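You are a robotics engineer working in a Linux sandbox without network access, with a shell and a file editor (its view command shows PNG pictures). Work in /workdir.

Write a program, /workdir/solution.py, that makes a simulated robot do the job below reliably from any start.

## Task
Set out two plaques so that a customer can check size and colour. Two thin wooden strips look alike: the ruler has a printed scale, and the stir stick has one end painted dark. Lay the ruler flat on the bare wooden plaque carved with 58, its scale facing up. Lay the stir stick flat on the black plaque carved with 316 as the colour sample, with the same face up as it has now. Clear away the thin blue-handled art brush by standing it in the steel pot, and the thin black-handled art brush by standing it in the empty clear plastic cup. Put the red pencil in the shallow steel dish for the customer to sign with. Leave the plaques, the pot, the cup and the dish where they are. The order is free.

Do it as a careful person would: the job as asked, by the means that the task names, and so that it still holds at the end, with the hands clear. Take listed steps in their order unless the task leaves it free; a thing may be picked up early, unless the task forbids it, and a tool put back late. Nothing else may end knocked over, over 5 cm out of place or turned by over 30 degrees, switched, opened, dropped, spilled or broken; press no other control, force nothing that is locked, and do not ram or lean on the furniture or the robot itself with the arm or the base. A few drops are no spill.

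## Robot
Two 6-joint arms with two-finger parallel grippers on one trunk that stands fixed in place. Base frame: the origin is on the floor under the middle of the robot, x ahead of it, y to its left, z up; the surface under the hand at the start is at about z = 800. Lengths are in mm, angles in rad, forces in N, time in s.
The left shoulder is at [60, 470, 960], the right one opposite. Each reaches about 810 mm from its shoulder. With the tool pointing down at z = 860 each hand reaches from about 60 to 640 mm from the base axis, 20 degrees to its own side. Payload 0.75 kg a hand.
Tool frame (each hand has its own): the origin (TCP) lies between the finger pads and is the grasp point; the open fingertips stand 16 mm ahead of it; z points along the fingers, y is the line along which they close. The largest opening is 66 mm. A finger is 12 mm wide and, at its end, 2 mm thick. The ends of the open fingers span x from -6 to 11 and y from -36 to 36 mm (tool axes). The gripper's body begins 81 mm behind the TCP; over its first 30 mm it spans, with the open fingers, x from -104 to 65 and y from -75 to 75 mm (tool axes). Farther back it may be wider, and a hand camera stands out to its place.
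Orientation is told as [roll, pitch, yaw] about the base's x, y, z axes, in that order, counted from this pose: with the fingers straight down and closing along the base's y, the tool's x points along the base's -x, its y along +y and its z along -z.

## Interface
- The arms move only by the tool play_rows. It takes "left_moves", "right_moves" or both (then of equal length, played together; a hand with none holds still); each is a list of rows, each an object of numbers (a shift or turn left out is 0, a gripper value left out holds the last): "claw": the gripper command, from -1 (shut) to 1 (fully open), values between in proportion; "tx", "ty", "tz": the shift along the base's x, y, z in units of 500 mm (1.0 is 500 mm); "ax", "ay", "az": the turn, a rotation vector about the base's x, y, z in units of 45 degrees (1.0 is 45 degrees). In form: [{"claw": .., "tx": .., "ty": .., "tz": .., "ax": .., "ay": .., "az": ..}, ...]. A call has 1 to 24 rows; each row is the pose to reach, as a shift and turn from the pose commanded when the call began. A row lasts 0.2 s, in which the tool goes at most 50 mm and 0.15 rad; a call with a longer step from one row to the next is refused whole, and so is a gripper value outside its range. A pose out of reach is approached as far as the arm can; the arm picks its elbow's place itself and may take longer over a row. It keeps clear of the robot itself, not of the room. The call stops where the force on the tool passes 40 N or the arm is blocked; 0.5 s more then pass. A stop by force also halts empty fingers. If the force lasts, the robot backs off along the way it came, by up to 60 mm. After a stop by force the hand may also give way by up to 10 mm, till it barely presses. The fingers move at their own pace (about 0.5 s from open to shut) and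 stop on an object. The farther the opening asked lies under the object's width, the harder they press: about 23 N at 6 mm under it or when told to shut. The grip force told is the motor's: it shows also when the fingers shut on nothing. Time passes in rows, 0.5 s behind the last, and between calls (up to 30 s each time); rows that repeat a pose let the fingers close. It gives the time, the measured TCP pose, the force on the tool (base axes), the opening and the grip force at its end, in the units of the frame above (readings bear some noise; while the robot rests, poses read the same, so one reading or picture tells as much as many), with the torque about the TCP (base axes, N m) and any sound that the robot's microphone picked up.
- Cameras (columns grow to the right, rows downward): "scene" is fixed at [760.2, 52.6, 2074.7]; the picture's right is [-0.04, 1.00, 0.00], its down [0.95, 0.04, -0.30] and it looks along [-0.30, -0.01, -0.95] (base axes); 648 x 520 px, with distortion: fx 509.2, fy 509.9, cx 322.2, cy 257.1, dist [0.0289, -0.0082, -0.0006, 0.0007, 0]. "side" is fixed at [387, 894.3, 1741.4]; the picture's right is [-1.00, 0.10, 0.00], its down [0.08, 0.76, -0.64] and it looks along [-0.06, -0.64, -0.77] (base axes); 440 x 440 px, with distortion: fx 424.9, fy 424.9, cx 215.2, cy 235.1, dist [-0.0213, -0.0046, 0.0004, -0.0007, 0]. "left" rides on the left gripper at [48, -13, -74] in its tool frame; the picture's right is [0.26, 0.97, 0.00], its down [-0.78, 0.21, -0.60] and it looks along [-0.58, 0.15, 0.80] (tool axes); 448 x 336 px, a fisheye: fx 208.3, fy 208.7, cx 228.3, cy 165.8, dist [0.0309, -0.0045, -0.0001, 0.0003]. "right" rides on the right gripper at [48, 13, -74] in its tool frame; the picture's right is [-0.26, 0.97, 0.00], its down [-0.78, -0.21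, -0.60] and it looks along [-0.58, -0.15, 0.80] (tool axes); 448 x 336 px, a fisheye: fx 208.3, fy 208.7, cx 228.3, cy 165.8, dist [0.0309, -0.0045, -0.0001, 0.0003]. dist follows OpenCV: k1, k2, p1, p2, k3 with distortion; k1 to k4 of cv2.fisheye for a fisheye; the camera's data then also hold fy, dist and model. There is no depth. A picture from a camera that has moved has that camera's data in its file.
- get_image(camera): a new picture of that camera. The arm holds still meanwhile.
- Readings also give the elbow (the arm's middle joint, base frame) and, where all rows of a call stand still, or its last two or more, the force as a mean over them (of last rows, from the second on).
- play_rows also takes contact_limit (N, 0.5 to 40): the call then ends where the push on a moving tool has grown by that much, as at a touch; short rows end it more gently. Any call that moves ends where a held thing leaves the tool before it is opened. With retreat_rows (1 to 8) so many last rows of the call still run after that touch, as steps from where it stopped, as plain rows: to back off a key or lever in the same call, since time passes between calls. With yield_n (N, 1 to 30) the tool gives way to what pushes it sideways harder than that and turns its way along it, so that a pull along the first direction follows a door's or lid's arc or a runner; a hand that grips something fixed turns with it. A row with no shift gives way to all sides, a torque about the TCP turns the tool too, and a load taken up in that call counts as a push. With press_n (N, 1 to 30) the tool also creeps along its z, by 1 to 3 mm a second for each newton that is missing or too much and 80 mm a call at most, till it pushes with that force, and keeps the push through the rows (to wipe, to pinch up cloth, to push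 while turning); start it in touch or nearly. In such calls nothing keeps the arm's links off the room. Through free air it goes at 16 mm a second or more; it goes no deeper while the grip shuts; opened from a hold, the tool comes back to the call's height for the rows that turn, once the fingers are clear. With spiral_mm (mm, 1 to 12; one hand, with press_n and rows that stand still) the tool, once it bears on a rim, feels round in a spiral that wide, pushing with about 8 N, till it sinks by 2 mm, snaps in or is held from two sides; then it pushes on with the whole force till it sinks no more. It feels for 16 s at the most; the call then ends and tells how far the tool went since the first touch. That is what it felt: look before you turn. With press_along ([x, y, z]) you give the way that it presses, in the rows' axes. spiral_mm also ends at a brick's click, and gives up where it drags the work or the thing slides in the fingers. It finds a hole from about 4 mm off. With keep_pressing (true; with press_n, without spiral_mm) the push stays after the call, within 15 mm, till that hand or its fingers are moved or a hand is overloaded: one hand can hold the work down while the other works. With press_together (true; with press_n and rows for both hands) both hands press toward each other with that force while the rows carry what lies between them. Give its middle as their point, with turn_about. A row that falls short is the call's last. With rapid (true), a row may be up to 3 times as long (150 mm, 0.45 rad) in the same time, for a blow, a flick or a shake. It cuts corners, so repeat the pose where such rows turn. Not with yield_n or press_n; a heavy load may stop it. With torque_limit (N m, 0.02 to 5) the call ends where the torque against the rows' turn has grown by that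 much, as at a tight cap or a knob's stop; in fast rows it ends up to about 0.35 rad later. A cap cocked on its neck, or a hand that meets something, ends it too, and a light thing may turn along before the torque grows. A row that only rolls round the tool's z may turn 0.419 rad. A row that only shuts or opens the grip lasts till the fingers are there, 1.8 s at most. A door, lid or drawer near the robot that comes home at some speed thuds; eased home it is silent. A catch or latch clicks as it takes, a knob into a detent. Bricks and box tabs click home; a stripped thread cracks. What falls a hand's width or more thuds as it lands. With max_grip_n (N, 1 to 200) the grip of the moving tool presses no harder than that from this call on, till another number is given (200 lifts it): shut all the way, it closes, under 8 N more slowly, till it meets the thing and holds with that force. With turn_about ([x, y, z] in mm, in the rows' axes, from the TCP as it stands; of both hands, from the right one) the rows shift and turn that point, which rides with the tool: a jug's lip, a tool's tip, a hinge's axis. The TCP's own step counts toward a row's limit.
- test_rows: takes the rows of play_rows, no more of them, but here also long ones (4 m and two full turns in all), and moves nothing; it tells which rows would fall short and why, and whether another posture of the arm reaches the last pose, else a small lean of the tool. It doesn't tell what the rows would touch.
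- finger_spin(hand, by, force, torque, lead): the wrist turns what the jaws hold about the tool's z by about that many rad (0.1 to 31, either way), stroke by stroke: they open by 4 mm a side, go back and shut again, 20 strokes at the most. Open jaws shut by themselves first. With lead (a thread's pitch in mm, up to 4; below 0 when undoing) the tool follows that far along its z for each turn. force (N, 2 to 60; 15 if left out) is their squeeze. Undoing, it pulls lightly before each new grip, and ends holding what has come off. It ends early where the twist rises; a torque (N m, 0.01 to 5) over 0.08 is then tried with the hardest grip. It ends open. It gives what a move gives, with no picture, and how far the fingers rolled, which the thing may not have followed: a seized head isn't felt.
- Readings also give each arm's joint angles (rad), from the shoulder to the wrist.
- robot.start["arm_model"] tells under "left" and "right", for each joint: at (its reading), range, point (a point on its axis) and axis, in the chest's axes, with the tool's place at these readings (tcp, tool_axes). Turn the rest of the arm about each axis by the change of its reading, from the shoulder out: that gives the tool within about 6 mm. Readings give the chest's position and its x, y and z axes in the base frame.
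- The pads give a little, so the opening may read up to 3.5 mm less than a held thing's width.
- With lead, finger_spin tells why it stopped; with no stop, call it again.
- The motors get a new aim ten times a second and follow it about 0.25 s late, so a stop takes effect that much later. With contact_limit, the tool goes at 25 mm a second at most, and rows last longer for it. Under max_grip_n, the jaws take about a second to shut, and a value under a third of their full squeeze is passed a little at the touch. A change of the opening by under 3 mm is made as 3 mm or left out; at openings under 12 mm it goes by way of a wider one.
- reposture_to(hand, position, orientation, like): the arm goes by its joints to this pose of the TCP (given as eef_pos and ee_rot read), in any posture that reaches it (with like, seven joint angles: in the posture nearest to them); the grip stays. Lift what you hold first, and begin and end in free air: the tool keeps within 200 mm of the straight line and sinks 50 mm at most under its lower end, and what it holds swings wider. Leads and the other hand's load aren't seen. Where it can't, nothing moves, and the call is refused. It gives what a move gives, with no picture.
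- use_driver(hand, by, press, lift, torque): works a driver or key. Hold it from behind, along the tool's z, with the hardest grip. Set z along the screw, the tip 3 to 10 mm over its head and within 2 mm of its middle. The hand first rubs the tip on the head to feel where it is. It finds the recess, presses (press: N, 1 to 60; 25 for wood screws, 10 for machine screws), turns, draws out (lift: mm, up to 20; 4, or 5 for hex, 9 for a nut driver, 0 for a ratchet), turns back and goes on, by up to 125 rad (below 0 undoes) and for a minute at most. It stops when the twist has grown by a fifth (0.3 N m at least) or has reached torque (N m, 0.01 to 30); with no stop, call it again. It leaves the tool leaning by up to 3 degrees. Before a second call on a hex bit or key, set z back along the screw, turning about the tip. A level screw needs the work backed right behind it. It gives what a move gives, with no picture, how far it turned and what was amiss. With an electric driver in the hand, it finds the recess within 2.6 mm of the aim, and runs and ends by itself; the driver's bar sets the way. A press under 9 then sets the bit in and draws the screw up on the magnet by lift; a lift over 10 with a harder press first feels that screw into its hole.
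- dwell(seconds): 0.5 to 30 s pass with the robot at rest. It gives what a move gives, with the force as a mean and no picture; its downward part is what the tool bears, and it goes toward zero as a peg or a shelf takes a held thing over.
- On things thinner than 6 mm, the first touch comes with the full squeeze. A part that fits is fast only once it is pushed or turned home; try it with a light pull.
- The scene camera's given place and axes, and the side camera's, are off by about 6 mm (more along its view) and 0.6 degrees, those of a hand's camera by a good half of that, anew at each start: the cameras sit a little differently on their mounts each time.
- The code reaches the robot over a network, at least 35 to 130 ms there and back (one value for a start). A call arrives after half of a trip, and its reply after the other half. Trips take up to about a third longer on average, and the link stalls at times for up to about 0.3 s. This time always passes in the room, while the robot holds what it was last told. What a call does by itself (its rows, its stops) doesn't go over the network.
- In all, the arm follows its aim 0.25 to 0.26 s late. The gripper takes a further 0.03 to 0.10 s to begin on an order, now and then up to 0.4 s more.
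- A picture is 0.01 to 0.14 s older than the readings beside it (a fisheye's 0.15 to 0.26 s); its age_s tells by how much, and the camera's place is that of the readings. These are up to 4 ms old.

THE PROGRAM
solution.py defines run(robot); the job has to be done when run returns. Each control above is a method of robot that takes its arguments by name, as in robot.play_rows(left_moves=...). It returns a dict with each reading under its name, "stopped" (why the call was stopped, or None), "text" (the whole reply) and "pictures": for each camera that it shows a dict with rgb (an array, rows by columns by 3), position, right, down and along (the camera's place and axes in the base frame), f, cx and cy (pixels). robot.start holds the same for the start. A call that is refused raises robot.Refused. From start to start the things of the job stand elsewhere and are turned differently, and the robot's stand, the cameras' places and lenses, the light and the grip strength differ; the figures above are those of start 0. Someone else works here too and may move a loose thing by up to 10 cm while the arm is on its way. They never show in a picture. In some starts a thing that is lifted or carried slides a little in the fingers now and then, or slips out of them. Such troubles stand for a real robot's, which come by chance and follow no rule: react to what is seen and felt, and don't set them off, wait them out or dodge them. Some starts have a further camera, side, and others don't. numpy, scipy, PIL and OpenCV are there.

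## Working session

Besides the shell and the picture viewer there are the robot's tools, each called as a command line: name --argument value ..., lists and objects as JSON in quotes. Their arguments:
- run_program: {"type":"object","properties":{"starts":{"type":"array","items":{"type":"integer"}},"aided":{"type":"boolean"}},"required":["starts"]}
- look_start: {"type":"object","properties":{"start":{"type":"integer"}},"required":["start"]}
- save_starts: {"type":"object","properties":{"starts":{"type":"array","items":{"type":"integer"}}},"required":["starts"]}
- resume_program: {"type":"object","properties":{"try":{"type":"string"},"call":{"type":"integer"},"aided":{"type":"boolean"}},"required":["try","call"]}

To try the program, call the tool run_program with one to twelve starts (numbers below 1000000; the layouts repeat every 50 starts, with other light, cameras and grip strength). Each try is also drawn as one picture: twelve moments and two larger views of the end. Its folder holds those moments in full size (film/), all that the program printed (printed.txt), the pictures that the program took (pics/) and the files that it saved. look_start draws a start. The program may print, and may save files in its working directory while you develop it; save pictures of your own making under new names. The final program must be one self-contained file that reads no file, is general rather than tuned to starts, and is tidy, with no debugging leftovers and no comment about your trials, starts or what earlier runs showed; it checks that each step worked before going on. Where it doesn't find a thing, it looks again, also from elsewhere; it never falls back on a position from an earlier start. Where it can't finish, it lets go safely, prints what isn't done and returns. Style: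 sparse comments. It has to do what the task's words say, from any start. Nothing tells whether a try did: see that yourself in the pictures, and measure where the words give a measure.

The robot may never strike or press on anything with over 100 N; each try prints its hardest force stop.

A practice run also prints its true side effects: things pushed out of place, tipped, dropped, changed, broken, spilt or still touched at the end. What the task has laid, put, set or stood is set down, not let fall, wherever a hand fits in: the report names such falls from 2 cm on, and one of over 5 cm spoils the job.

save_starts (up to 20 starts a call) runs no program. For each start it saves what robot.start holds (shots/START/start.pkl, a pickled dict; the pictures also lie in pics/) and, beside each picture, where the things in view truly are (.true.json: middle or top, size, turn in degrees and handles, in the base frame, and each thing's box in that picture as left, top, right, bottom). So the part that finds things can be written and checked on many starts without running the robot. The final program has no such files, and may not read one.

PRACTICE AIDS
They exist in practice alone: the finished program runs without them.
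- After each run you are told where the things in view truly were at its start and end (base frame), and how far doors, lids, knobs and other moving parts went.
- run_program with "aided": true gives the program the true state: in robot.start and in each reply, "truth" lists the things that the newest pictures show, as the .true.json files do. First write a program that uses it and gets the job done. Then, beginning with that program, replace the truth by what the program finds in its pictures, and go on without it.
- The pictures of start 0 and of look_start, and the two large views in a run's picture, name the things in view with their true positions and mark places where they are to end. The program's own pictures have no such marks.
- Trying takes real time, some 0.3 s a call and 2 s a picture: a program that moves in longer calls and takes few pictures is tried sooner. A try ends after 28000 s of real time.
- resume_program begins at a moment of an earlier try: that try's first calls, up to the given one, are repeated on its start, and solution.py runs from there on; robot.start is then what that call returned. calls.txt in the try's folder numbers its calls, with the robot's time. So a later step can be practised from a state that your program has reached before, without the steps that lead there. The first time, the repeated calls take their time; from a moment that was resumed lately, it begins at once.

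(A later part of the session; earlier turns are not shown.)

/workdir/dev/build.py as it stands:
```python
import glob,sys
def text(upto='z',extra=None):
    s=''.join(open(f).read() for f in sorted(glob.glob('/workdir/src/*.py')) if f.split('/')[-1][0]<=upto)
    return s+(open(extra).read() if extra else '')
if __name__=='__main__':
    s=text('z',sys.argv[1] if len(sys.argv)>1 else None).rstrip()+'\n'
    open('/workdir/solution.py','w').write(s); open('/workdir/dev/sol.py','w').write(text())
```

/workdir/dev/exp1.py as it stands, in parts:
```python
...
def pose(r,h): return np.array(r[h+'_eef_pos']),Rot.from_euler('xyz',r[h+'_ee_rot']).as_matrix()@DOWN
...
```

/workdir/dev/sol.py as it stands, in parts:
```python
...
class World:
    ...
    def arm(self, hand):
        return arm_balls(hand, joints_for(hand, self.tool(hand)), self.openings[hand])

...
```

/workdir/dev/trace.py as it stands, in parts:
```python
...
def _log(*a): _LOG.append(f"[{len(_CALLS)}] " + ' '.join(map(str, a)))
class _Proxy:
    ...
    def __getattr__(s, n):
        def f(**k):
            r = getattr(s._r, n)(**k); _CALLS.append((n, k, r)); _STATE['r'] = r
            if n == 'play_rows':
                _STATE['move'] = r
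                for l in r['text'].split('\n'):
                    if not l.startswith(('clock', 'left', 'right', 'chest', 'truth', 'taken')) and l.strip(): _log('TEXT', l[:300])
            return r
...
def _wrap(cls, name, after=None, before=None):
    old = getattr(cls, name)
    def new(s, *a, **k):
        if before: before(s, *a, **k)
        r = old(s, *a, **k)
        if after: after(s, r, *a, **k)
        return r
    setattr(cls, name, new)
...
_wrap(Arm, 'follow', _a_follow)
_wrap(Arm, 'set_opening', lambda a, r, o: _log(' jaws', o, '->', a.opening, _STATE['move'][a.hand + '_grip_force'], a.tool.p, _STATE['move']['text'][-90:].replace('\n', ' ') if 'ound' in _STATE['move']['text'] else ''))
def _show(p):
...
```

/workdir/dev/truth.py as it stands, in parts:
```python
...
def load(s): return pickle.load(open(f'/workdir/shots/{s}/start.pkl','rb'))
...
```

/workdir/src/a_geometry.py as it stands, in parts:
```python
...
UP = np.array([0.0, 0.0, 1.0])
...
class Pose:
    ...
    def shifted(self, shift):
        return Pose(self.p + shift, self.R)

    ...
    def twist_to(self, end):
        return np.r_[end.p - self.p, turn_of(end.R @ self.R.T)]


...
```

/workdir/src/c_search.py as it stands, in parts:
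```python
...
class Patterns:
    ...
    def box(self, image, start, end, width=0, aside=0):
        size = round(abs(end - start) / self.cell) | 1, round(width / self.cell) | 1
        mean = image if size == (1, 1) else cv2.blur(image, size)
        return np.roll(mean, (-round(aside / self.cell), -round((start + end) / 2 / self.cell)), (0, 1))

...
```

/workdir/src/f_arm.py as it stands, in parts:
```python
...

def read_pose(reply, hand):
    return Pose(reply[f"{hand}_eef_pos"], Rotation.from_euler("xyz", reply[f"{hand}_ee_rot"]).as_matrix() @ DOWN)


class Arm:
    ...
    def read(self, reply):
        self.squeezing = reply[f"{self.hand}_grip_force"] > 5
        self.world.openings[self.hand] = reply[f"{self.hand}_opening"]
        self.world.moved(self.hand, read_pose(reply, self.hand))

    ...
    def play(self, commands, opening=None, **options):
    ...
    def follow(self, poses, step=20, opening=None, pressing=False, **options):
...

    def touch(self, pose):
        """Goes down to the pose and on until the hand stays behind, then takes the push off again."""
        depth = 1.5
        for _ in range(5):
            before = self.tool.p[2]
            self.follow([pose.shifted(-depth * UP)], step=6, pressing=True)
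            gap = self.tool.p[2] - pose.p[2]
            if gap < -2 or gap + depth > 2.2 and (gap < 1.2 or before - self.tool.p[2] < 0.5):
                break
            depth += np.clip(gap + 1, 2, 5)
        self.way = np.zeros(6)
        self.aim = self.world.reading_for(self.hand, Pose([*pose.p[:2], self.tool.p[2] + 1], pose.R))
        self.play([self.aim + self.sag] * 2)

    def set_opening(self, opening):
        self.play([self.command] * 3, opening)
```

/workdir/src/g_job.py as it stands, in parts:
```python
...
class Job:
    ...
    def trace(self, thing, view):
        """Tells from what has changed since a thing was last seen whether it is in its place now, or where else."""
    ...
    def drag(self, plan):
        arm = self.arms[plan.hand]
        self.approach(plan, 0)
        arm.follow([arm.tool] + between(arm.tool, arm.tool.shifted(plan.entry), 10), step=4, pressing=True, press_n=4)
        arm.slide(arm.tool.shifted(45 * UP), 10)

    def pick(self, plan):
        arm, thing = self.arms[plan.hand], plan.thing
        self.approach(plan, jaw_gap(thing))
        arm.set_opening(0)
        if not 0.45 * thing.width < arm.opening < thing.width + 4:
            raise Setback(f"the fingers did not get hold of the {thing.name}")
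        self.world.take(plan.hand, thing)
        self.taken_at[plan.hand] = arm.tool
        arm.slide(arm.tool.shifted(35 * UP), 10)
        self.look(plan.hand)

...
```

```bash
cd /workdir/runs; grep -n -B9 -A3 "TEXT" 009_start16/log.txt | cut -c1-220; echo; sed -n '/^\[59\] DELIVER/,/^\[96\] PICK/p' 009_start17/log.txt | cut -c1-220
```

```text
104-[90] PICK black brush>cup right cost 2 spot 45 pitch -10 flip 1 goal [-44.6 -11.9 101. ]
105-[91]  move r  [ 285. -412. 1020.] err [-0.4 -1.1  1.7] [-1.4 -0.9  0.5] F [9.5, 5.9, 4.2] o 28.1 t 137.1
106-[92] look right all:105/113 barepla:39/39 blackbr:39/47 e:5/6 nearedg:19/20 sideedg:8/8  dr [-1.9 -3.8 -0.6][-0.3 -0.2  1.2]
107-[93]  move r  [ 286. -412.  918.] err [-2.5 -0.1  2.8] [-0.1 -0.2 -0.6] F [1.4, 0.2, 5.9] o 28.1 t 138.6
108-[94] look right all:99/107 barepla:19/19 blackbr:53/61 e:9/9 nearedg:18/18 sideedg:9/9  dr [-2.3  0.3  2.2][ 0.3  0.1 -0.1]
109-[95]  move r  [ 285. -409.  853.] err [-2.6 -1.8 -0.5] [ 0.1  0.  -0.1] F [1.6, 1.1, 7.4] o 28.1 t 140.8
110-[96]  move r  [ 285. -409.  829.] err [-0.9 -0.9  0. ] [-0.2 -0.1  0.1] F [1.4, -0.1, 6.9] o 28.1 t 142.0
111-[97] look right all:82/82 blackbr:62/62 e:9/9 nearedg:9/9 sideedg:12/12  dr [-0.4  0.3 -0. ][ 0.  -0.1 -0.2]
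112-[98]  move r P [ 285. -410.  816.] err [0.5 0.4 3.3] [-0.2 -0.5  0.1] F [-4.0, 2.5, 31.4] o 29.2 t 143.5
113:[99] TEXT stops so far: 1, the hardest at 40 N
114:[99] TEXT stopped in row 2 (right hand): the force on the tool passed its limit at 40 N (the readings are from after the stop); the commanded pose is now the measured one
115-[99] SETBACK the right arm was stopped: stopped in row 2 (right hand): the force on the tool passed its limit at 40 N (the readings are from after the stop); the commanded pose is now the measured one
116:[100] TEXT stops so far: 1, the hardest at 40 N
117-[100]  jaws 28.4 -> 28.4 1.3 [ 285.3 -409.5  819.3] 
118:[101] TEXT stops so far: 1, the hardest at 40 N
119-[101]  move r  [ 285. -409.  879.] err [-0.5 -1.4 -1.6] [-0.3  0.2 -0.1] F [0.2, 1.1, -10.2] o 28.1 t 148.3
120:[102] TEXT stops so far: 1, the hardest at 40 N
121-[102]  move r  [ 105. -225. 1100.] err [ 2.7 -0.1 -0.4] [-0.4  1.5  0.2] F [1.8, 1.1, -8.0] o 65.9 t 153.8
122-[103] look scene all:357/420 ruler:42/63 e:5/5 barepla:43/52 blackpl:57/57 blackbr:38/38 e:9/9 pot:18/22 cup:37/42 dish:39/42 nearedg:53/73 sideedg:31/31 
123-[103] FOUND {'ruler': [1.0, 862.72, -292.8, 0.0]}
124-[103] look scene all:357/420 ruler:42/63 e:5/5 barepla:42/52 blackpl:57/57 blackbr:38/38 e:9/9 pot:19/22 cup:37/42 dish:39/42 nearedg:53/74 sideedg:31/31 
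125-[103] SURVEY ruler [486.  88.] stir st* [ -4. -30.] bare pl [ -3. -15.] black p [-0. -6.] blue br* [ -5. -21.] black b [-4. -5.] pencil* [16. -6.] pot [-2. -8.] cup [-2. -8.] dish [ 2. -7.] shares 0.00 0.89 1.00 1.00
126-[103] PICK black brush>cup right cost 2 spot 45 pitch -10 flip 1 goal [-44.6 -11.9 101. ]
127:[104] TEXT stops so far: 1, the hardest at 40 N
128-[104]  move r  [ 286. -411.  918.] err [3.  3.7 0.5] [-0.4 -1.7  1.1] F [0.2, 1.3, 5.9] o 28.1 t 160.2
129-[105] look right all:109/113 barepla:23/23 blackbr:59/63 e:9/9 nearedg:18/18 sideedg:10/10  dr [-1.8  0.6  1.4][0.2 0.  0.1]
130:[106] TEXT stops so far: 1, the hardest at 40 N
131-[106]  move r  [ 285. -410.  853.] err [-1.7 -0.2  0.1] [-0.3  0.   0. ] F [2.3, 2.0, 7.8] o 28.1 t 162.4
132:[107] TEXT stops so far: 1, the hardest at 40 N
133-[107]  move r  [ 285. -410.  829.] err [-0.7  0.8  2. ] [ 0.2  0.2 -0.3] F [0.5, 1.9, 7.2] o 28.1 t 163.6
134:[108] TEXT stops so far: 1, the hardest at 40 N
135-[108]  move r  [ 285. -410.  829.] err [ 0.1 -0.9 -0.1] [ 0.  -0.4  0.1] F [0.1, 1.2, 6.5] o 28.1 t 164.6
136-[109] look right all:83/83 blackbr:62/62 e:9/9 nearedg:10/10 sideedg:12/12  dr [ 0.2  0.2 -0.2][-0.1 -0.1 -0.1]
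137:[110] TEXT stops so far: 1, the hardest at 40 N
138-[110]  move r P [ 285. -410.  816.] err [ 0.7 -0.3  3.3] [-0.1 -0.1  0.1] F [-8.1, 0.5, 29.5] o 29.2 t 166.1
139:[111] TEXT stops so far: 2, the hardest at 40 N
140:[111] TEXT stopped in row 2 (right hand): the force on the tool passed its limit at 40 N (the readings are from after the stop); the commanded pose is now the measured one
141-[111] SETBACK the right arm was stopped: stopped in row 2 (right hand): the force on the tool passed its limit at 40 N (the readings are from after the stop); the commanded pose is now the measured one
142:[112] TEXT stops so far: 2, the hardest at 40 N
143-[112]  jaws 28.4 -> 28.4 0.9 [ 285.2 -410.5  819.5] 
144:[113] TEXT stops so far: 2, the hardest at 40 N
145-[113]  move r  [ 285. -410.  880.] err [ 0.7 -0.5 -2.3] [-0.1  0.  -0.1] F [0.5, 0.2, -9.3] o 28.1 t 170.9
146:[114] TEXT stops so far: 2, the hardest at 40 N
147-[114]  move r  [ 105. -225. 1100.] err [ 1.  -0.1  0.1] [-0.8  1.5  0. ] F [1.7, 1.6, -7.0] o 65.9 t 176.4
148-[115] look scene all:359/419 ruler:42/63 e:5/5 barepla:43/52 blackpl:57/57 blackbr:38/38 e:9/9 pot:18/22 cup:38/42 dish:39/41 nearedg:53/74 sideedg:31/31 
149-[115] FOUND {'ruler': [1.0, 862.72, -292.8, 0.0]}
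150-[115] look scene all:359/419 ruler:42/63 e:5/5 barepla:43/52 blackpl:57/57 blackbr:38/38 e:9/9 pot:18/22 cup:37/42 dish:39/41 nearedg:53/74 sideedg:31/31 
151-[115] SURVEY ruler [486.  87.] stir st* [ -4. -30.] bare pl [ -3. -15.] black p [-0. -6.] blue br* [ -5. -21.] black b [-5. -5.] pencil* [17. -6.] pot [-2. -8.] cup [-2. -8.] dish [ 2. -7.] shares 0.00 0.90 1.00 1.00
152-[115] PICK black brush>cup right cost 2 spot 45 pitch -10 flip 1 goal [-44.6 -11.9 101. ]
153:[116] TEXT stops so far: 2, the hardest at 40 N
154-[116]  move r  [ 285. -411.  918.] err [1.4 0.9 1.4] [-0.2 -1.7  1.1] F [0.5, 1.0, 7.4] o 28.1 t 182.9
155-[117] look right all:105/111 barepla:23/23 blackbr:54/61 e:9/9 nearedg:18/18 sideedg:10/10  dr [-1.4  0.3  0.7][ 0.  -0.  -0.1]
156:[118] TEXT stops so far: 2, the hardest at 40 N
157-[118]  move r  [ 285. -410.  853.] err [-0.3 -0.1  1. ] [ 0.  -0.1  0.2] F [1.0, 1.8, 7.0] o 28.1 t 185.0
158:[119] TEXT stops so far: 2, the hardest at 40 N
159-[119]  move r  [ 285. -410.  829.] err [ 0.5 -0.9  0.7] [ 0.1  0.1 -0.3] F [1.6, 1.7, 6.4] o 28.1 t 186.2
160-[120] look right all:82/83 blackbr:61/62 e:8/9 nearedg:9/9 sideedg:12/12  dr [ 0.1  0.4 -0.4][-0.  -0.1 -0.1]
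161:[121] TEXT stops so far: 2, the hardest at 40 N
162-[121]  move r P [ 285. -410.  816.] err [ 0.9 -1.2  3.1] [-0.2 -0.3 -0.2] F [0.4, 1.8, 25.1] o 28.8 t 187.8
163:[122] TEXT stops so far: 2, the hardest at 40 N
164-[122]  move r P [ 285. -410.  813.] err [ 1.2 -1.2  5.5] [-0.4 -0.5  0.1] F [0.8, -0.2, 35.9] o 29.2 t 188.7
165:[123] TEXT stops so far: 2, the hardest at 40 N
166:[124] TEXT stops so far: 2, the hardest at 40 N
167-[124]  jaws 0 -> 6.8 33.0 [ 283.4 -410.2  819.3] 
168:[125] TEXT stops so far: 2, the hardest at 40 N
169-[125]  move r  [ 283. -410.  854.] err [-0.7  0.4 -1.4] [-0.2  0.3 -0.3] F [0.7, -0.9, -10.8] o 6.8 t 192.9
170-[126] look right all:35/35 barepla:6/6 blackbr:15/15 e:4/4 nearedg:14/14  dr [-0.3  0.  -0.2][-0.  0.  0.] grip [ 0.9 -0.2 -0.6][ 1.1  0.4 -0.4] est-true [-5.9 -2.8 -0.9] tilt 0/1 yaw 105/106.0
171-[126] DELIVER black brush>cup right cost 1 spot 44 pitch -11 flip 1 goal [-44.6 -11.9 101. ]
172:[127] TEXT stops so far: 2, the hardest at 40 N
173:[128] TEXT stops so far: 2, the hardest at 40 N
174-[128]  move r  [ 193. -156. 1050.] err [ 2.6  1.8 -4.2] [-0.5  0.9 -0.3] F [-7.7, -10.8, -4.8] o 6.8 t 201.2
175-[129] look right all:27/33 blackbr:12/15 e:3/4 pot:3/5 cup:0/1 nearedg:8/8 sideedg:4/4  dr [ 0.1 -0.5 -1. ][ 0.5  0.2 -0.1] grip [ 1.1 -0.2 -0.8][ 0.9  0.8 -0.4] est-true [-7.3 -5.9  0.5] tilt 56/55 yaw -165/-165.0
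176-[130] look scene all:294/350 ruler:42/63 e:5/5 barepla:44/52 blackpl:57/57 pot:18/22 cup:22/24 dish:39/41 nearedg:42/61 sideedg:31/31 
177:[131] TEXT stops so far: 2, the hardest at 40 N
178-[131]  move r  [ 193. -156. 1050.] err [-0.4  0.5  0.7] [-0.1  0.1 -0. ] F [1.6, 1.4, -6.9] o 6.8 t 202.6
179:[132] TEXT stops so far: 2, the hardest at 40 N
180-[132]  move r  [ 202. -154.  988.] err [ 2.2 -2.3  1.3] [ 0.  -0.4 -0. ] F [0.9, 2.3, 5.6] o 6.8 t 204.6
181:[133] TEXT stops so far: 2, the hardest at 40 N
182-[133]  move r  [ 202. -154.  988.] err [-1.7  0.7 -1.4] [-0.1  0.3  0.1] F [1.0, -1.8, 4.3] o 6.8 t 205.6
183-[134] look right all:32/39 blackbr:11/15 e:3/4 cup:0/3 nearedg:13/13 sideedg:8/8  dr [-0.2  0.  -0.1][0.1 0.  0. ] grip [ 1.1 -0.1 -0.9][ 0.6  1.  -0.4] est-true [-8.2 -5.7  0.2] tilt 55/53 yaw -165/-165.0
184-[135] look scene all:281/339 ruler:42/63 e:5/5 barepla:42/52 blackpl:57/57 pot:18/22 cup:13/14 dish:39/41 nearedg:40/60 sideedg:31/31 
185:[136] TEXT stops so far: 2, the hardest at 40 N
186-[136]  move r  [ 207. -153.  959.] err [ 2.1 -0.1 -0.7] [ 0.  -0.   0.1] F [2.8, 3.7, 4.5] o 6.8 t 207.2
187:[137] TEXT stops so far: 2, the hardest at 40 N
188-[137]  move r  [ 207. -153.  959.] err [-2.   0.8 -0.2] [-0.2  0.1 -0.3] F [11.3, 14.4, -1.1] o 6.8 t 208.2
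189:[138] TEXT stops so far: 2, the hardest at 40 N
190-[138]  move r  [ 207. -153.  959.] err [ 0.8 -0.8 -0.7] [ 0.1 -0.1  0. ] F [3.3, 4.8, -5.4] o 6.8 t 209.1
191:[139] TEXT stops so far: 2, the hardest at 40 N
192-[139]  move r  [ 208. -152.  947.] err [-1.  -0.9  1.4] [ 0.2 -0.1  0.1] F [0.5, 2.0, 5.5] o 6.8 t 210.3
193:[140] TEXT stops so far: 2, the hardest at 40 N
194-[140]  jaws 28.8 -> 28.8 0.1 [ 207.5 -153.1  948.2] 
195:[141] TEXT stops so far: 2, the hardest at 40 N
196-[141]  move r  [ 241. -145.  985.] err [-0.2  1.6 -0.8] [-0.1 -0.  -0. ] F [-11.9, -12.9, -1.6] o 28.8 t 214.5
197:[142] TEXT stops so far: 2, the hardest at 40 N
198-[142]  move r  [ 105. -225. 1100.] err [ 3.7 -1.2  1.4] [-0.2  0.6  0.7] F [3.6, 11.4, 7.2] o 65.9 t 217.6
199-[143] look scene all:323/381 ruler:42/63 e:5/5 barepla:43/52 blackpl:57/57 pot:18/22 cup:39/42 dish:40/41 nearedg:54/74 sideedg:31/31 
200-[143] FOUND {'ruler': [1.0, 862.72, -292.8, 0.0]}

[59] DELIVER stir stick>black plaque left cost 1 spot -16 pitch 0 flip 1 goal [ 0. 10. 24.]
[60] TEXT stopped in row 6 (left hand): the held thing left the tool; the commanded pose is now the measured one
[60] SETBACK the stir stick slipped out of the fingers
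[61]  move l  [552. 192. 932.] err [ 1.  -0.4 -5.6] [ 0.6  0.8 -0.2] F [-1.7, 1.1, -10.4] o 0.0 t 93.8
[63]  move l  [ 105.  225. 1100.] err [ 0.8 -0.7  8.5] [0.8 1.8 0.3] F [3.6, -11.6, 6.6] o 65.8 t 100.0
[64] look scene all:345/403 stirsti:0/50 e:0/8 barepla:40/40 blackpl:47/47 bluebru:37/37 e:9/9 blackbr:31/31 e:9/9 pencil:22/23 e:5/6 pot:18/19 cup:29/35 dish:38/39 nearedg:56/56 sideedg:26/26 
[64] FOUND {'stir stick': [0.63, 547.5, 169.98, 4.71]}
[64] SEAT stir stick 819.0 [0. 0. 0.]
[64] look scene all:390/399 stirsti:45/46 barepla:40/40 blackpl:47/47 bluebru:37/37 e:9/9 blackbr:31/31 e:9/9 pencil:23/23 e:6/6 pot:18/19 cup:29/35 dish:38/39 nearedg:56/56 sideedg:26/26 
[64] SURVEY ruler* [-13. -12.] stir st [3. 6.] bare pl [0. 6.] black p [ 3. 11.] blue br [4. 6.] black b [0. 7.] pencil [3. 7.] pot [2. 6.] cup [2. 6.] dish [5. 5.] shares 0.93 1.00
[64] PICK stir stick>black plaque left cost 2 spot -15 pitch 0 flip 1 goal [ 0. 10. 24.]
[66]  move l  [547. 188. 935.] err [-1.2 -8.8  0.1] [ 0.5 -2.2 -0.2] F [-22.8, 15.9, -4.9] o 42.8 t 107.2
[67] look left all:196/197 stirsti:73/73 blackpl:53/53 bluebru:5/5 e:3/3 pencil:34/34 e:3/3 dish:19/20 nearedg:12/12  dl [ 0.8 -0.9 -0.2][-0.   0.3  0. ]
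[68]  move l  [547. 189. 870.] err [-3.6  0.9 -4. ] [0.2 0.1 0.2] F [10.0, -7.0, 5.2] o 42.8 t 109.4
[69]  move l  [547. 189. 846.] err [-0.7  1.9  5.2] [-0.4 -0.1 -0.2] F [4.8, -4.0, 5.2] o 42.8 t 110.5
[70]  move l  [547. 189. 846.] err [-0.4 -0.6 -0.1] [ 0.2 -0.1 -0.1] F [-23.7, 15.5, -1.5] o 42.8 t 111.6
[71] look left all:114/118 stirsti:66/66 blackpl:35/35 pencil:12/16 e:1/3 nearedg:1/1  dl [-0.6  0.2  0.4][-0.  -0.1 -0.2]
[72]  move l P [547. 189. 834.] err [ 0.1 -0.8  0.9] [ 0.  -0.4 -0.1] F [10.4, -6.4, 9.8] o 42.8 t 113.2
[73]  move l P [547. 189. 832.] err [ 0.3 -0.6  2.9] [ 0.  -0.5 -0.1] F [1.8, 0.9, 10.8] o 43.1 t 114.2
[75]  jaws 0 -> 0.0 17.1 [548.7 187.7 840.9] 
[75] SETBACK the fingers did not get hold of the stir stick
[76]  move l  [549. 188. 901.] err [ 1.7 -0.9 -5.8] [0.2 0.1 0.4] F [-2.2, 2.1, -8.4] o 0.0 t 119.5
[78]  move l  [ 105.  225. 1100.] err [ 1.8 -0.3 13.4] [ 1.   1.8 -0.2] F [3.6, -11.7, 8.7] o 65.7 t 125.7
[79] look scene all:389/399 stirsti:45/46 barepla:40/40 blackpl:47/47 bluebru:37/37 e:9/9 blackbr:31/31 e:9/9 pencil:22/23 e:5/6 pot:18/19 cup:30/35 dish:38/39 nearedg:56/56 sideedg:26/26 
[79] SURVEY ruler* [-13. -12.] stir st [3. 6.] bare pl [-0.  6.] black p [ 3. 11.] blue br [4. 6.] black b [0. 7.] pencil [3. 7.] pot [2. 6.] cup [2. 6.] dish [5. 5.] shares 0.93
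[79] PICK stir stick>black plaque left cost 3 spot -30 pitch 0 flip 0 goal [ 0.  0. 24.]
[80]  move l  [546. 197. 935.] err [ -5.6 -12.8  -3.8] [ 2.2  0.6 -0.3] F [-27.0, 16.8, -5.0] o 42.7 t 129.9
[81] look left all:178/184 stirsti:75/81 barepla:25/25 blackpl:46/46 bluebru:1/1 e:1/1 pencil:14/14 e:3/3 sideedg:17/17  dl [ 1.2 -1.3  1. ][-0.2  0.3  0. ]
[82]  move l  [546. 197. 870.] err [-4.5  6.4  0.2] [-0.1  0.2  0.4] F [21.1, -13.4, -2.9] o 42.7 t 131.9
[83]  move l  [546. 197. 870.] err [-1.8 -1.4  2.4] [-0.2  0.1 -0.2] F [-24.3, 14.5, -2.2] o 42.7 t 132.9
[84]  move l  [546. 197. 846.] err [-0.1 -0.2  1.3] [ 0.  -0.6 -0.4] F [4.9, -2.0, 6.0] o 42.7 t 134.1
[85]  move l  [546. 197. 846.] err [-0.7 -1.2 -1.7] [ 0.1  0.1 -0.1] F [-23.7, 13.4, -0.7] o 42.7 t 135.0
[86]  move l  [546. 197. 846.] err [ 1.  -0.8  2.9] [-0.1  0.  -0.1] F [-0.8, 0.9, -3.7] o 42.7 t 136.2
[87]  move l  [546. 197. 846.] err [-0.8  0.8 -3. ] [0.1 0.3 0.2] F [23.1, -13.7, -1.3] o 42.7 t 137.2
[88]  move l  [546. 197. 846.] err [ 1.5 -0.1 -0.4] [-0.2 -0.3  0.2] F [14.8, -9.0, -3.5] o 42.7 t 138.1
[89] look left all:119/123 stirsti:72/75 barepla:19/19 blackpl:29/29  dl [ 0.6  0.  -0.9][-0.1  0.   0. ]
[90]  move l P [546. 197. 834.] err [-1.1  2.2  0.5] [-0.1  0.1 -0.1] F [8.5, -4.9, 8.0] o 42.6 t 140.6
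[91]  move l P [546. 197. 832.] err [-1.1  2.2  2.5] [-0.1  0.1 -0.1] F [13.7, -6.7, 9.4] o 42.6 t 141.5
[93]  jaws 0 -> 0.0 20.2 [545.7 199.  838.8] 
[93] SETBACK the fingers did not get hold of the stir stick
[94]  move l  [546. 199. 899.] err [ 1.6  1.3 -3.3] [0.4 0.7 0.1] F [-3.9, 2.0, -8.5] o 0.0 t 146.2
[95]  move l  [ 105.  225. 1100.] err [ 2.1  4.1 -6.6] [-2.6  0.8  0.1] F [3.1, -12.8, 6.1] o 66.0 t 150.0
[96] look scene all:388/399 stirsti:44/46 barepla:40/40 blackpl:47/47 bluebru:37/37 e:9/9 blackbr:31/31 e:9/9 pencil:22/23 e:5/6 pot:18/19 cup:29/35 dish:38/39 nearedg:56/56 sideedg:26/26 
[96] SURVEY ruler* [-13. -12.] stir st [3. 6.] bare pl [-0.  6.] black p [ 3. 11.] blue br [4. 6.] black b [0. 7.] pencil [3. 7.] pot [2. 6.] cup [2. 6.] dish [4. 5.] shares 0.95
[96] PICK pencil>dish left cost 0 spot -12 pitch 0 flip 0 goal [-21.5  37.3  36.6]
```

```bash
cd /workdir/dev; cat m.py c2.py tr.py; python c2.py ../runs/009_start16 3
```

```text
import pickle,sys,cv2,numpy as np
st,calls,ims=pickle.load(open('/workdir/runs/'+sys.argv[1]+'/calls.pkl','rb')); out=[]
W=int(sys.argv[2])
for a in sys.argv[3:]:
    raw=a.endswith('r'); i=int(a.rstrip('r'))
    im=list(calls[i-1][2]['pictures'].values())[0]['rgb'][...,::-1] if raw or i not in ims else cv2.imdecode(ims[i],1)
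    im=cv2.resize(im,(W,W*3//4),interpolation=cv2.INTER_AREA if im.shape[1]>W else cv2.INTER_CUBIC); cv2.putText(im,a,(4,16),0,.6,(0,255,255),2); out.append(im)
n=max(1,1344//W); out+=[out[0]*0]*(-len(out)%n)
cv2.imwrite('/workdir/view/h.png',np.vstack([np.hstack(out[i:i+n]) for i in range(0,len(out),n)]))
import pickle,sys,numpy as np,cv2
from sol import *
st,calls,ims=pickle.load(open(sys.argv[1]+'/calls.pkl','rb'))
i=int(sys.argv[2]); v=View(calls[i-1][2]['pictures']['scene']); top=TopView(v)
T=make_things()
print({k:np.round(x,2).tolist() for k,x in top.long_things([t for t in T.values() if isinstance(t,(Slab,Rod))]).items()})
im=np.clip(top.rgb*220,0,255).astype(np.uint8)
cv2.imwrite('/workdir/view/h.png',cv2.resize(im[...,::-1],None,fx=2,fy=2,interpolation=cv2.INTER_CUBIC))
import pickle,sys
st,calls,ims=pickle.load(open(sys.argv[1]+'/calls.pkl','rb')); last={}
for i,(n,k,r) in enumerate(calls,1):
    for x in r.get('truth',[]):
        if x['name'].startswith(sys.argv[2]):
            key=(x['name'],x['centre'][1]<-200 and x['name']=='art brush'); v=(x['centre'],x['yaw'],x['tilt'])
            if last.get(key)!=v: print(i,n[:4],x['name'],v)
            last[key]=v
{'ruler': [1.0, 865.22, -295.31, 0.0], 'stir stick': [0.99, 391.07, 116.49, 1.68], 'bare plaque': [0.93, 510.95, -398.86, 1.62], 'black plaque': [0.97, 505.41, 105.25, 1.57], 'blue brush': [0.89, 220.84, 252.21, 1.57], 'black brush': [0.89, 298.86, -459.99, 1.83], 'pencil': [0.99, 262.62, 29.96, 3.87]}
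```

View /workdir/view/h.png

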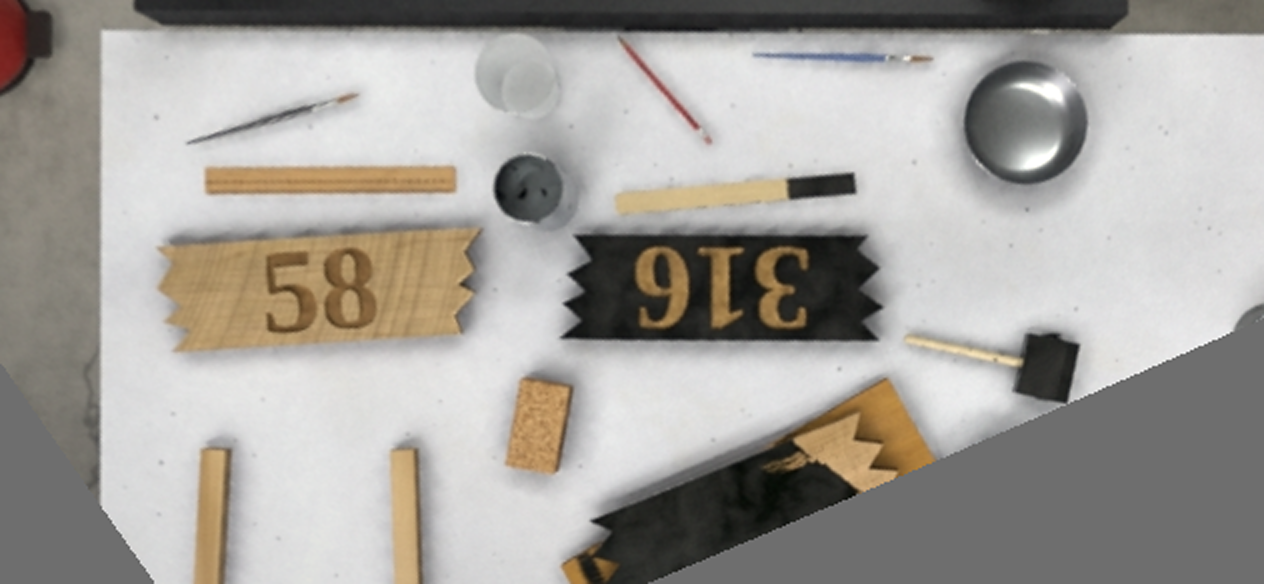

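```bash
cd /workdir/dev; python - <<'E'
import pickle,numpy as np
st,calls,ims=pickle.load(open('../runs/009_start17/calls.pkl','rb'))
for i in list(range(70,77))+list(range(88,95))+list(range(192,199)):
    n,k,r=calls[i-1]
    if n=='play_rows':
        m=k['left_moves'][-1]
        print(i,len(k['left_moves']),np.round([m['tx']*500,m['ty']*500,m['tz']*500],1),m.get('claw'),r['left_eef_pos'],r['left_force'],r['left_opening'])
st,calls,ims=pickle.load(open('../runs/009_start16/calls.pkl','rb'))
for i in list(range(96,101))+list(range(119,126)):
    n,k,r=calls[i-1]
    if n=='play_rows':
        m=k['right_moves'][-1]
        print(i,len(k['right_moves']),np.round([m['tx']*500,m['ty']*500,m['tz']*500],1),m.get('claw'),r['right_eef_pos'],r['right_force'],r['right_opening'])
print(calls[97][2]['text'])
E
```

```text
70 2 [ 1.  -4.9 -1.6] None [543.5, 179.9, 846.2] [-23.7, 15.5, -1.5] 42.8
72 4 [ -0.7   1.6 -16.5] None [544.6, 179.6, 834.3] [10.4, -6.4, 9.8] 42.8
73 2 [-0.  0. -2.] None [544.8, 179.7, 834.3] [1.8, 0.9, 10.8] 43.1
74 2 [ 3.5 -0.8 16.2] None [546.5, 178.8, 838.8] [-21.8, 13.6, -1.5] 42.8
75 3 [0. 0. 0.] None [546.6, 178.7, 840.4] [-21.7, 12.4, -1.2] 0.0
76 11 [ 3.1 -2.1 77.7] None [548.3, 177.9, 894.7] [-2.2, 2.1, -8.4] 0.0
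88 2 [ 3.7 -2.5  6.9] None [544.7, 188.6, 844.9] [14.8, -9.0, -3.5] 42.7
90 8 [ -9.    4.1 -35.5] None [541.5, 190.9, 834.1] [8.5, -4.9, 8.0] 42.6
91 2 [-0.  0. -2.] None [541.5, 190.9, 834.1] [13.7, -6.7, 9.4] 42.6
92 2 [ 4.1  0.1 15.4] None [542.0, 191.2, 838.4] [-19.4, 10.8, -3.2] 42.7
93 3 [0. 0. 0.] None [542.3, 191.1, 838.6] [-0.5, 0.2, 0.7] 0.0
94 9 [ 2.2  1.4 74.8] None [544.1, 192.5, 895.3] [-3.9, 2.0, -8.5] 0.0
192 2 [-0.6 -2.5 18.3] None [542.4, 183.1, 844.3] [9.1, -4.7, -6.9] 43.0
194 7 [ -1.8   1.8 -31.7] None [544.4, 182.1, 835.4] [6.0, -3.2, 5.5] 43.0
195 2 [ 2.3 -2.6 15.4] None [542.8, 182.4, 836.5] [-13.4, 8.5, -3.7] 43.0
196 3 [0. 0. 0.] None [543.0, 182.2, 836.8] [-6.8, 2.9, -0.4] 25.8
197 7 [ 1.6 -2.1 47.6] None [544.0, 180.4, 870.3] [-1.6, 1.2, -8.9] 25.8
96 3 [  1.7   2.8 -23.8] None [289.3, -407.6, 826.8] [1.4, -0.1, 6.9] 28.1
98 4 [  1.3  -1.5 -12.7] None [291.1, -407.1, 817.6] [-4.0, 2.5, 31.4] 29.2
99 2 [-0.1 -0.1 -2.8] None [290.5, -407.1, 817.4] [-4.2, 0.4, 4.2] 28.4
100 3 [0. 0. 0.] None [290.5, -407.0, 817.5] [-4.5, -1.0, 0.9] 28.4
119 3 [  0.1  -0.1 -25.1] None [290.8, -407.5, 827.2] [1.6, 1.7, 6.4] 28.1
121 4 [ -0.9   0.2 -12.7] None [291.0, -408.4, 817.5] [0.4, 1.8, 25.1] 28.8
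122 2 [-0.  -0.  -2.6] None [291.3, -408.4, 817.4] [0.8, -0.2, 35.9] 29.2
123 2 [2.9 2.3 9.9] None [290.5, -408.2, 817.7] [5.7, -1.1, 1.8] 28.1
124 3 [0. 0. 0.] None [288.9, -407.4, 817.7] [-1.0, -1.5, -0.1] 6.8
125 6 [ 1.1  1.2 38.1] None [287.9, -406.9, 851.5] [0.7, -0.9, -10.8] 6.8
clock: 143.5
left_eef_pos: [98.6, 231.7, 1107.4]
left_ee_rot: [-0.014, -0.016, -1.457]
left_force: [1.6, -4.4, -0.3]
left_ft_torque: [-0.24, 0.01, -0.05]
left_opening: 65.9
left_grip_force: 0.1
left_joint angles: [1.398, -0.386, 0.0, 1.801, 0.016, 1.714, -0.058]
left_elbow: [49.9, 526.8, 1259.9]
right_eef_pos: [291.1, -407.1, 817.6]
right_ee_rot: [0.004, -0.183, -1.318]
right_force: [-4.0, 2.5, 31.4]
right_ft_torque: [-0.15, 0.94, -0.13]
right_opening: 29.2
right_grip_force: 3.6
right_joint angles: [0.415, 0.028, 0.0, 2.496, -0.295, 0.665, 1.967]
right_elbow: [122.0, -442.9, 1258.1]
right joints allow a turn about the tool's z of: [1.047, -4.887]
chest position: [-0.4, 0.3, 960.1]
chest axes: [[1.0, 0.0, 0.0005], [0.0, 1.0, -0.0004], [-0.0005, 0.0004, 1.0]]
```

```bash
cd /workdir; python - <<'E'
p='src/f_arm.py'; s=open(p).read()
old=s[s.index("    def touch(self, pose):"):s.index("    def set_opening")]
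new='''    def touch(self, pose):
        """Goes down to the pose and feels on until the fingertips bear lightly."""
        self.follow([pose.shifted(1.5 * UP)], step=6)
        self.play([self.command] * 3, **LIGHT_PUSH)

'''
s=s.replace(old,new)
s=s.replace("""    def set_opening(self, opening):
        self.play([self.command] * 3, opening)""","""    def set_opening(self, opening, **options):
        self.play([self.command] * 3, opening, **options)""")
s=s.replace("def read_pose(reply, hand):","LIGHT_PUSH = {\"press_n\": 3, \"press_along\": [0, 0, -1]}\n\n\ndef read_pose(reply, hand):")
open(p,'w').write(s)
p='src/g_job.py'; s=open(p).read()
s=s.replace("        arm.set_opening(0)\n","        arm.set_opening(0, **LIGHT_PUSH)\n")
s=s.replace("pressing=True, press_n=4)","pressing=True, **LIGHT_PUSH)")
open(p,'w').write(s)
p='src/c_search.py'; s=open(p).read()
s=s.replace("cv2.blur(image, size)","cv2.blur(image, size, borderType=cv2.BORDER_CONSTANT)")
open(p,'w').write(s)
p='dev/trace.py'; s=open(p).read()
s=s.replace("'taken')) and l.strip(): _log('TEXT', l[:300])","'taken', 'stops so far')) and l.strip(): _log('TEXT', l[:300])\n                if 'press_n' in k:\n                    h = 'left' if 'left_moves' in k else 'right'; _log(' press', r[h + '_eef_pos'], r[h + '_force'], r[h + '_opening'], r['clock'])")
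s=s.replace("_wrap(Arm, 'set_opening', lambda a, r, o:","_wrap(Arm, 'touch', lambda a, r, p: _log(' touched', p.twist_to(a.tool)[:3]))\n_wrap(Arm, 'set_opening', lambda a, r, o, **k:")
open(p,'w').write(s)
E
cd dev; python build.py trace.py; python c2.py ../runs/009_start16 3
```

```text
{'ruler': [1.0, 374.87, -387.87, 1.57], 'stir stick': [0.99, 391.07, 116.49, 1.68], 'bare plaque': [0.93, 510.95, -398.86, 1.62], 'black plaque': [0.97, 505.41, 105.25, 1.57], 'blue brush': [0.89, 220.84, 252.21, 1.57], 'black brush': [0.89, 298.86, -459.99, 1.83], 'pencil': [0.99, 262.62, 29.96, 3.87]}
```

run_program --starts '[16,17]' --aided true

```text
start 16: the program ran to its end; ended at 198 s after 142 calls; force stops 0; side effects: none; picture: runs/010_start16/film.png
truly, at the start (base frame, mm): ruler middle [377.0, -378.0, 801.0], turned -89.0 degrees; bare plaque middle [514.0, -384.0, 809.0], turned 94.0 degrees; stir stick middle [392.0, 126.0, 802.0], turned 95.0 degrees; black plaque middle [510.0, 111.0, 809.0], turned -90.0 degrees; art brush middle [222.0, 259.0, 805.0], turned 89.0 degrees; brush pot middle [400.0, -110.0, 852.0], turned -90.0 degrees; art brush middle [302.0, -449.0, 805.0], turned 106.0 degrees; mixing cup middle [264.0, -130.0, 843.0], turned 129.0 degrees; pencil middle [265.0, 38.0, 804.0], turned -139.0 degrees; steel parts dish middle [310.0, 477.0, 820.0], turned -83.0 degrees
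truly, at the end (base frame, mm): ruler middle [513.0, -391.0, 821.0], turned -86.0 degrees; bare plaque middle [514.0, -384.0, 809.0], turned 94.0 degrees; stir stick middle [509.0, 114.0, 821.0], turned 90.0 degrees; black plaque middle [510.0, 111.0, 809.0], turned -90.0 degrees; art brush middle [401.0, -136.0, 899.0], turned -89.0 degrees; brush pot middle [400.0, -110.0, 852.0], turned -90.0 degrees; art brush middle [225.0, -141.0, 891.0], turned -168.0 degrees; mixing cup middle [264.0, -130.0, 843.0], turned 129.0 degrees; pencil middle [283.0, 505.0, 833.0], turned -45.0 degrees; steel parts dish middle [310.0, 477.0, 820.0], turned -83.0 degrees

start 17: the program ran to its end; ended at 235 s after 156 calls; force stops 0; side effects: none; picture: runs/010_start17/film.png
truly, at the start (base frame, mm): ruler middle [445.0, -355.0, 801.0], turned -92.0 degrees; bare plaque middle [645.0, -325.0, 809.0], turned -97.0 degrees; stir stick middle [438.0, 200.0, 802.0], turned -93.0 degrees; black plaque middle [560.0, 160.0, 809.0], turned -90.0 degrees; art brush middle [326.0, 322.0, 805.0], turned 94.0 degrees; brush pot middle [434.0, -49.0, 852.0], turned 82.0 degrees; art brush middle [376.0, -480.0, 805.0], turned 89.0 degrees; mixing cup middle [277.0, -150.0, 843.0], turned -6.0 degrees; pencil middle [350.0, 90.0, 804.0], turned 62.0 degrees; steel parts dish middle [476.0, 554.0, 820.0], turned 175.0 degrees
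truly, at the end (base frame, mm): ruler middle [634.0, -325.0, 821.0], turned -97.0 degrees; bare plaque middle [645.0, -325.0, 809.0], turned -97.0 degrees; stir stick middle [552.0, 166.0, 821.0], turned -90.0 degrees; black plaque middle [560.0, 160.0, 809.0], turned -90.0 degrees; art brush middle [458.0, -60.0, 898.0], turned -20.0 degrees; brush pot middle [434.0, -49.0, 852.0], turned 82.0 degrees; art brush middle [237.0, -147.0, 890.0], turned 177.0 degrees; mixing cup middle [278.0, -150.0, 843.0], turned -6.0 degrees; pencil middle [460.0, 584.0, 833.0], turned 120.0 degrees; steel parts dish middle [476.0, 554.0, 820.0], turned 175.0 degrees
Trying again: the stir stick slipped out of the fingers.
Trying again: the blue brush is not where it was.
```

```bash
cd /workdir/runs; for s in 16 17; do grep -E -B3 -A4 " touched" 010_start$s/log.txt | grep -v look | cut -c1-150; done; grep -h TEXT 010_start1[67]/log.txt | cut -c1-200 | head
```

```text
[12]  move r  [ 376. -384.  818.] err [ 0.9 -0.   0.2] [0.2 0.3 0.1] F [-10.9, -2.2, 3.4] o 50.0 t 19.1
[13]  press [378.8, -375.3, 816.0] [-6.2, -0.1, 11.2] 50.4 20.3
[13]  touched [2.2 0.4 0.9]
[14]  press [378.4, -375.3, 815.9] [-2.8, -0.3, 10.4] 32.8 21.6
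[14]  jaws 0 -> 32.8 32.9 [ 377.4 -383.3  817. ] 
[15]  move r  [ 377. -383.  852.] err [-0.3 -0.9 -3.8] [-0.3  0.5  0.1] F [-1.5, -0.5, -9.3] o 32.8 t 23.4
--
[49]  move l  [386. 134. 818.] err [-0.5 -0.7  3.9] [-0.3 -0.3  0.1] F [1.7, -2.1, 5.2] o 42.8 t 63.0
[50]  press [388.4, 139.6, 815.9] [1.7, -2.2, 7.9] 42.8 64.2
[50]  touched [-0.3 -0.8 -0.2]
[51]  press [389.3, 139.8, 815.8] [5.6, -6.4, 10.1] 25.9 66.1
[51]  jaws 0 -> 25.9 33.0 [386.2 133.5 816. ] 
[52]  move l  [386. 133. 851.] err [  0.5   0.9 -10.2] [ 0.4  0.5 -0. ] F [-0.7, -0.4, -9.4] o 25.9 t 68.1
--
[69]  move l  [268.  39. 818.] err [-1.2 -1.  -0.9] [0.3 0.5 0.1] F [-5.4, 13.4, 4.2] o 25.9 t 90.9
[70]  press [266.6, 35.6, 815.8] [-6.4, 14.8, 10.9] 24.8 92.1
[70]  touched [-0.8 -1.7  0.2]
[71]  press [266.9, 34.4, 815.9] [-2.3, 5.9, 9.3] 6.1 93.4
[71]  jaws 0 -> 6.1 32.6 [267.1  36.1 816.6] 
[72]  move l  [267.  36. 852.] err [-0.7  0.  -6.6] [ 0.5 -0.1  0.1] F [0.1, 0.0, -8.2] o 6.1 t 95.5
--
[92]  move l  [221. 291. 818.] err [0.3 0.3 0.2] [-0.  -0.3 -0.3] F [0.1, 0.9, 8.1] o 28.1 t 120.2
[93]  press [221.5, 293.3, 815.6] [0.9, 0.2, 10.1] 27.7 121.4
[93]  touched [0.3 0.3 1.6]
[94]  press [218.4, 293.1, 815.7] [-2.0, -1.2, 8.2] 6.8 122.8
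[94]  jaws 0 -> 6.8 32.9 [217.9 291.3 817.9] 
[95]  move l  [218. 291. 853.] err [-1.   0.6  0.2] [0.1 0.4 0.2] F [0.7, 0.3, -10.9] o 6.8 t 124.6
--
[124]  move r  [ 287. -411.  819.] err [0.3 0.9 0.8] [ 0.  -0.5 -0.1] F [1.9, 0.4, 6.6] o 27.7 t 172.2
[125]  press [290.6, -406.5, 817.6] [-1.0, 1.1, 15.1] 28.1 173.4
[125]  touched [0.5 0.9 1.9]
[126]  press [287.2, -407.4, 817.7] [-5.4, 1.0, 4.4] 6.8 174.8
[126]  jaws 0 -> 6.8 32.7 [ 283.8 -410.9  819.5] 
[127]  move r  [ 284. -411.  855.] err [-0.3 -0.3  0.6] [ 0.2  0.6 -0.1] F [0.1, 0.2, -11.1] o 6.8 t 176.6
[18]  move r  [ 446. -352.  818.] err [ 0.6 -0.5  2.8] [ 0.3 -0.6 -0.3] F [3.7, 1.3, 5.7] o 50.0 t 26.9
[19]  press [445.9, -358.1, 817.0] [3.8, 0.2, 5.9] 50.0 28.0
[19]  touched [ 0.9 -0.3  0.6]
[20]  press [445.6, -358.4, 816.5] [-5.4, -1.1, 7.6] 32.9 30.0
[20]  jaws 0 -> 32.9 26.1 [ 446.9 -352.4  816.4] 
[21]  move r  [ 447. -352.  851.] err [ 0.1 -1.  -7.2] [0.  0.5 0.1] F [-1.1, 1.2, -9.5] o 32.9 t 31.8
--
[42]  move l  [442. 225. 818.] err [ 0.5 -1.3  5.3] [-0.3 -0.7 -0. ] F [1.7, -1.3, 5.1] o 43.0 t 62.3
[43]  press [440.7, 213.8, 817.4] [3.3, -2.9, 5.5] 43.0 63.5
[43]  touched [ 0.9 -1.4  1.8]
[44]  press [440.8, 213.7, 816.6] [8.1, -5.0, 9.0] 25.9 65.2
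[44]  jaws 0 -> 25.9 25.4 [442.6 223.3 817.3] 
[45] TEXT stopped in row 7 (left hand): the held thing left the tool; the commanded pose is now the measured one
[45] SETBACK the stir stick slipped out of the fingers
--
[54]  move l  [443. 226. 818.] err [-0.1 -0.8  0.9] [ 0.2 -0.2 -0.4] F [3.4, -2.2, 5.6] o 42.7 t 86.3
[55]  press [442.0, 215.8, 815.0] [8.0, -4.3, 13.4] 43.1 87.4
[55]  touched [ 0.6 -1.  -0.4]
[56]  press [440.0, 215.5, 815.1] [2.6, -2.5, 5.7] 26.0 88.8
[56]  jaws 0 -> 26.0 26.4 [441.8 225.2 816. ] 
[57]  move l  [442. 225. 851.] err [-0.7 -0.7 -4.8] [0.6 0.4 0. ] F [-2.2, 1.7, -10.2] o 26.0 t 90.8
--
[74]  move l  [348.  89. 818.] err [-0.9 -0.6  0.8] [ 0.1 -0.  -0.1] F [3.3, -3.1, 5.3] o 25.9 t 115.5
[75]  press [345.5, 79.5, 814.6] [3.8, -4.7, 11.1] 26.2 116.6
[75]  touched [-1.  -0.3 -1.2]
[76]  press [344.7, 79.7, 814.7] [2.1, -2.0, 6.4] 6.0 118.0
[76]  jaws 0 -> 6.0 26.4 [346.3  88.8 815.2] 
[77]  move l  [346.  89. 850.] err [-1.4  1.2 -7.6] [ 0.5  0.2 -0. ] F [-1.5, 1.8, -8.8] o 6.0 t 120.0
--
[108]  move l  [388. 332. 818.] err [0.4 1.2 0.8] [-0.1  0.   0.2] F [2.0, -1.7, 6.9] o 27.6 t 163.4
[109]  press [385.9, 327.2, 815.6] [2.2, -2.1, 12.6] 27.8 164.6
[109]  touched [ 0.4  1.4 -0.1]
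[110]  press [384.8, 327.2, 815.3] [-2.8, 0.4, 7.6] 6.9 166.0
[110]  jaws 0 -> 6.9 25.9 [387.  333.5 815.9] 
[111]  move l  [387. 333. 851.] err [-0.3  1.8 -5.8] [0.4 0.4 0. ] F [-1.9, 0.1, -10.9] o 6.9 t 167.8
--
[138]  move r  [ 377. -431.  818.] err [ 0.4 -1.8 -0.3] [-0.3 -0.1 -0.1] F [1.9, 1.5, 4.1] o 27.9 t 209.3
[139]  press [376.1, -439.1, 816.3] [1.9, -0.1, 14.8] 28.6 210.5
[139]  touched [ 0.1 -1.9 -0.2]
[140]  press [374.3, -439.0, 816.4] [-3.8, -0.4, 4.6] 7.0 211.9
[140]  jaws 0 -> 7.0 26.5 [ 375.5 -433.3  816.2] 
[141]  move r  [ 375. -433.  851.] err [-0.9 -0.4 -0.2] [-0.1  0.1  0.1] F [-0.5, 0.5, -9.4] o 7.0 t 213.7
[45] TEXT stopped in row 7 (left hand): the held thing left the tool; the commanded pose is now the measured one
```

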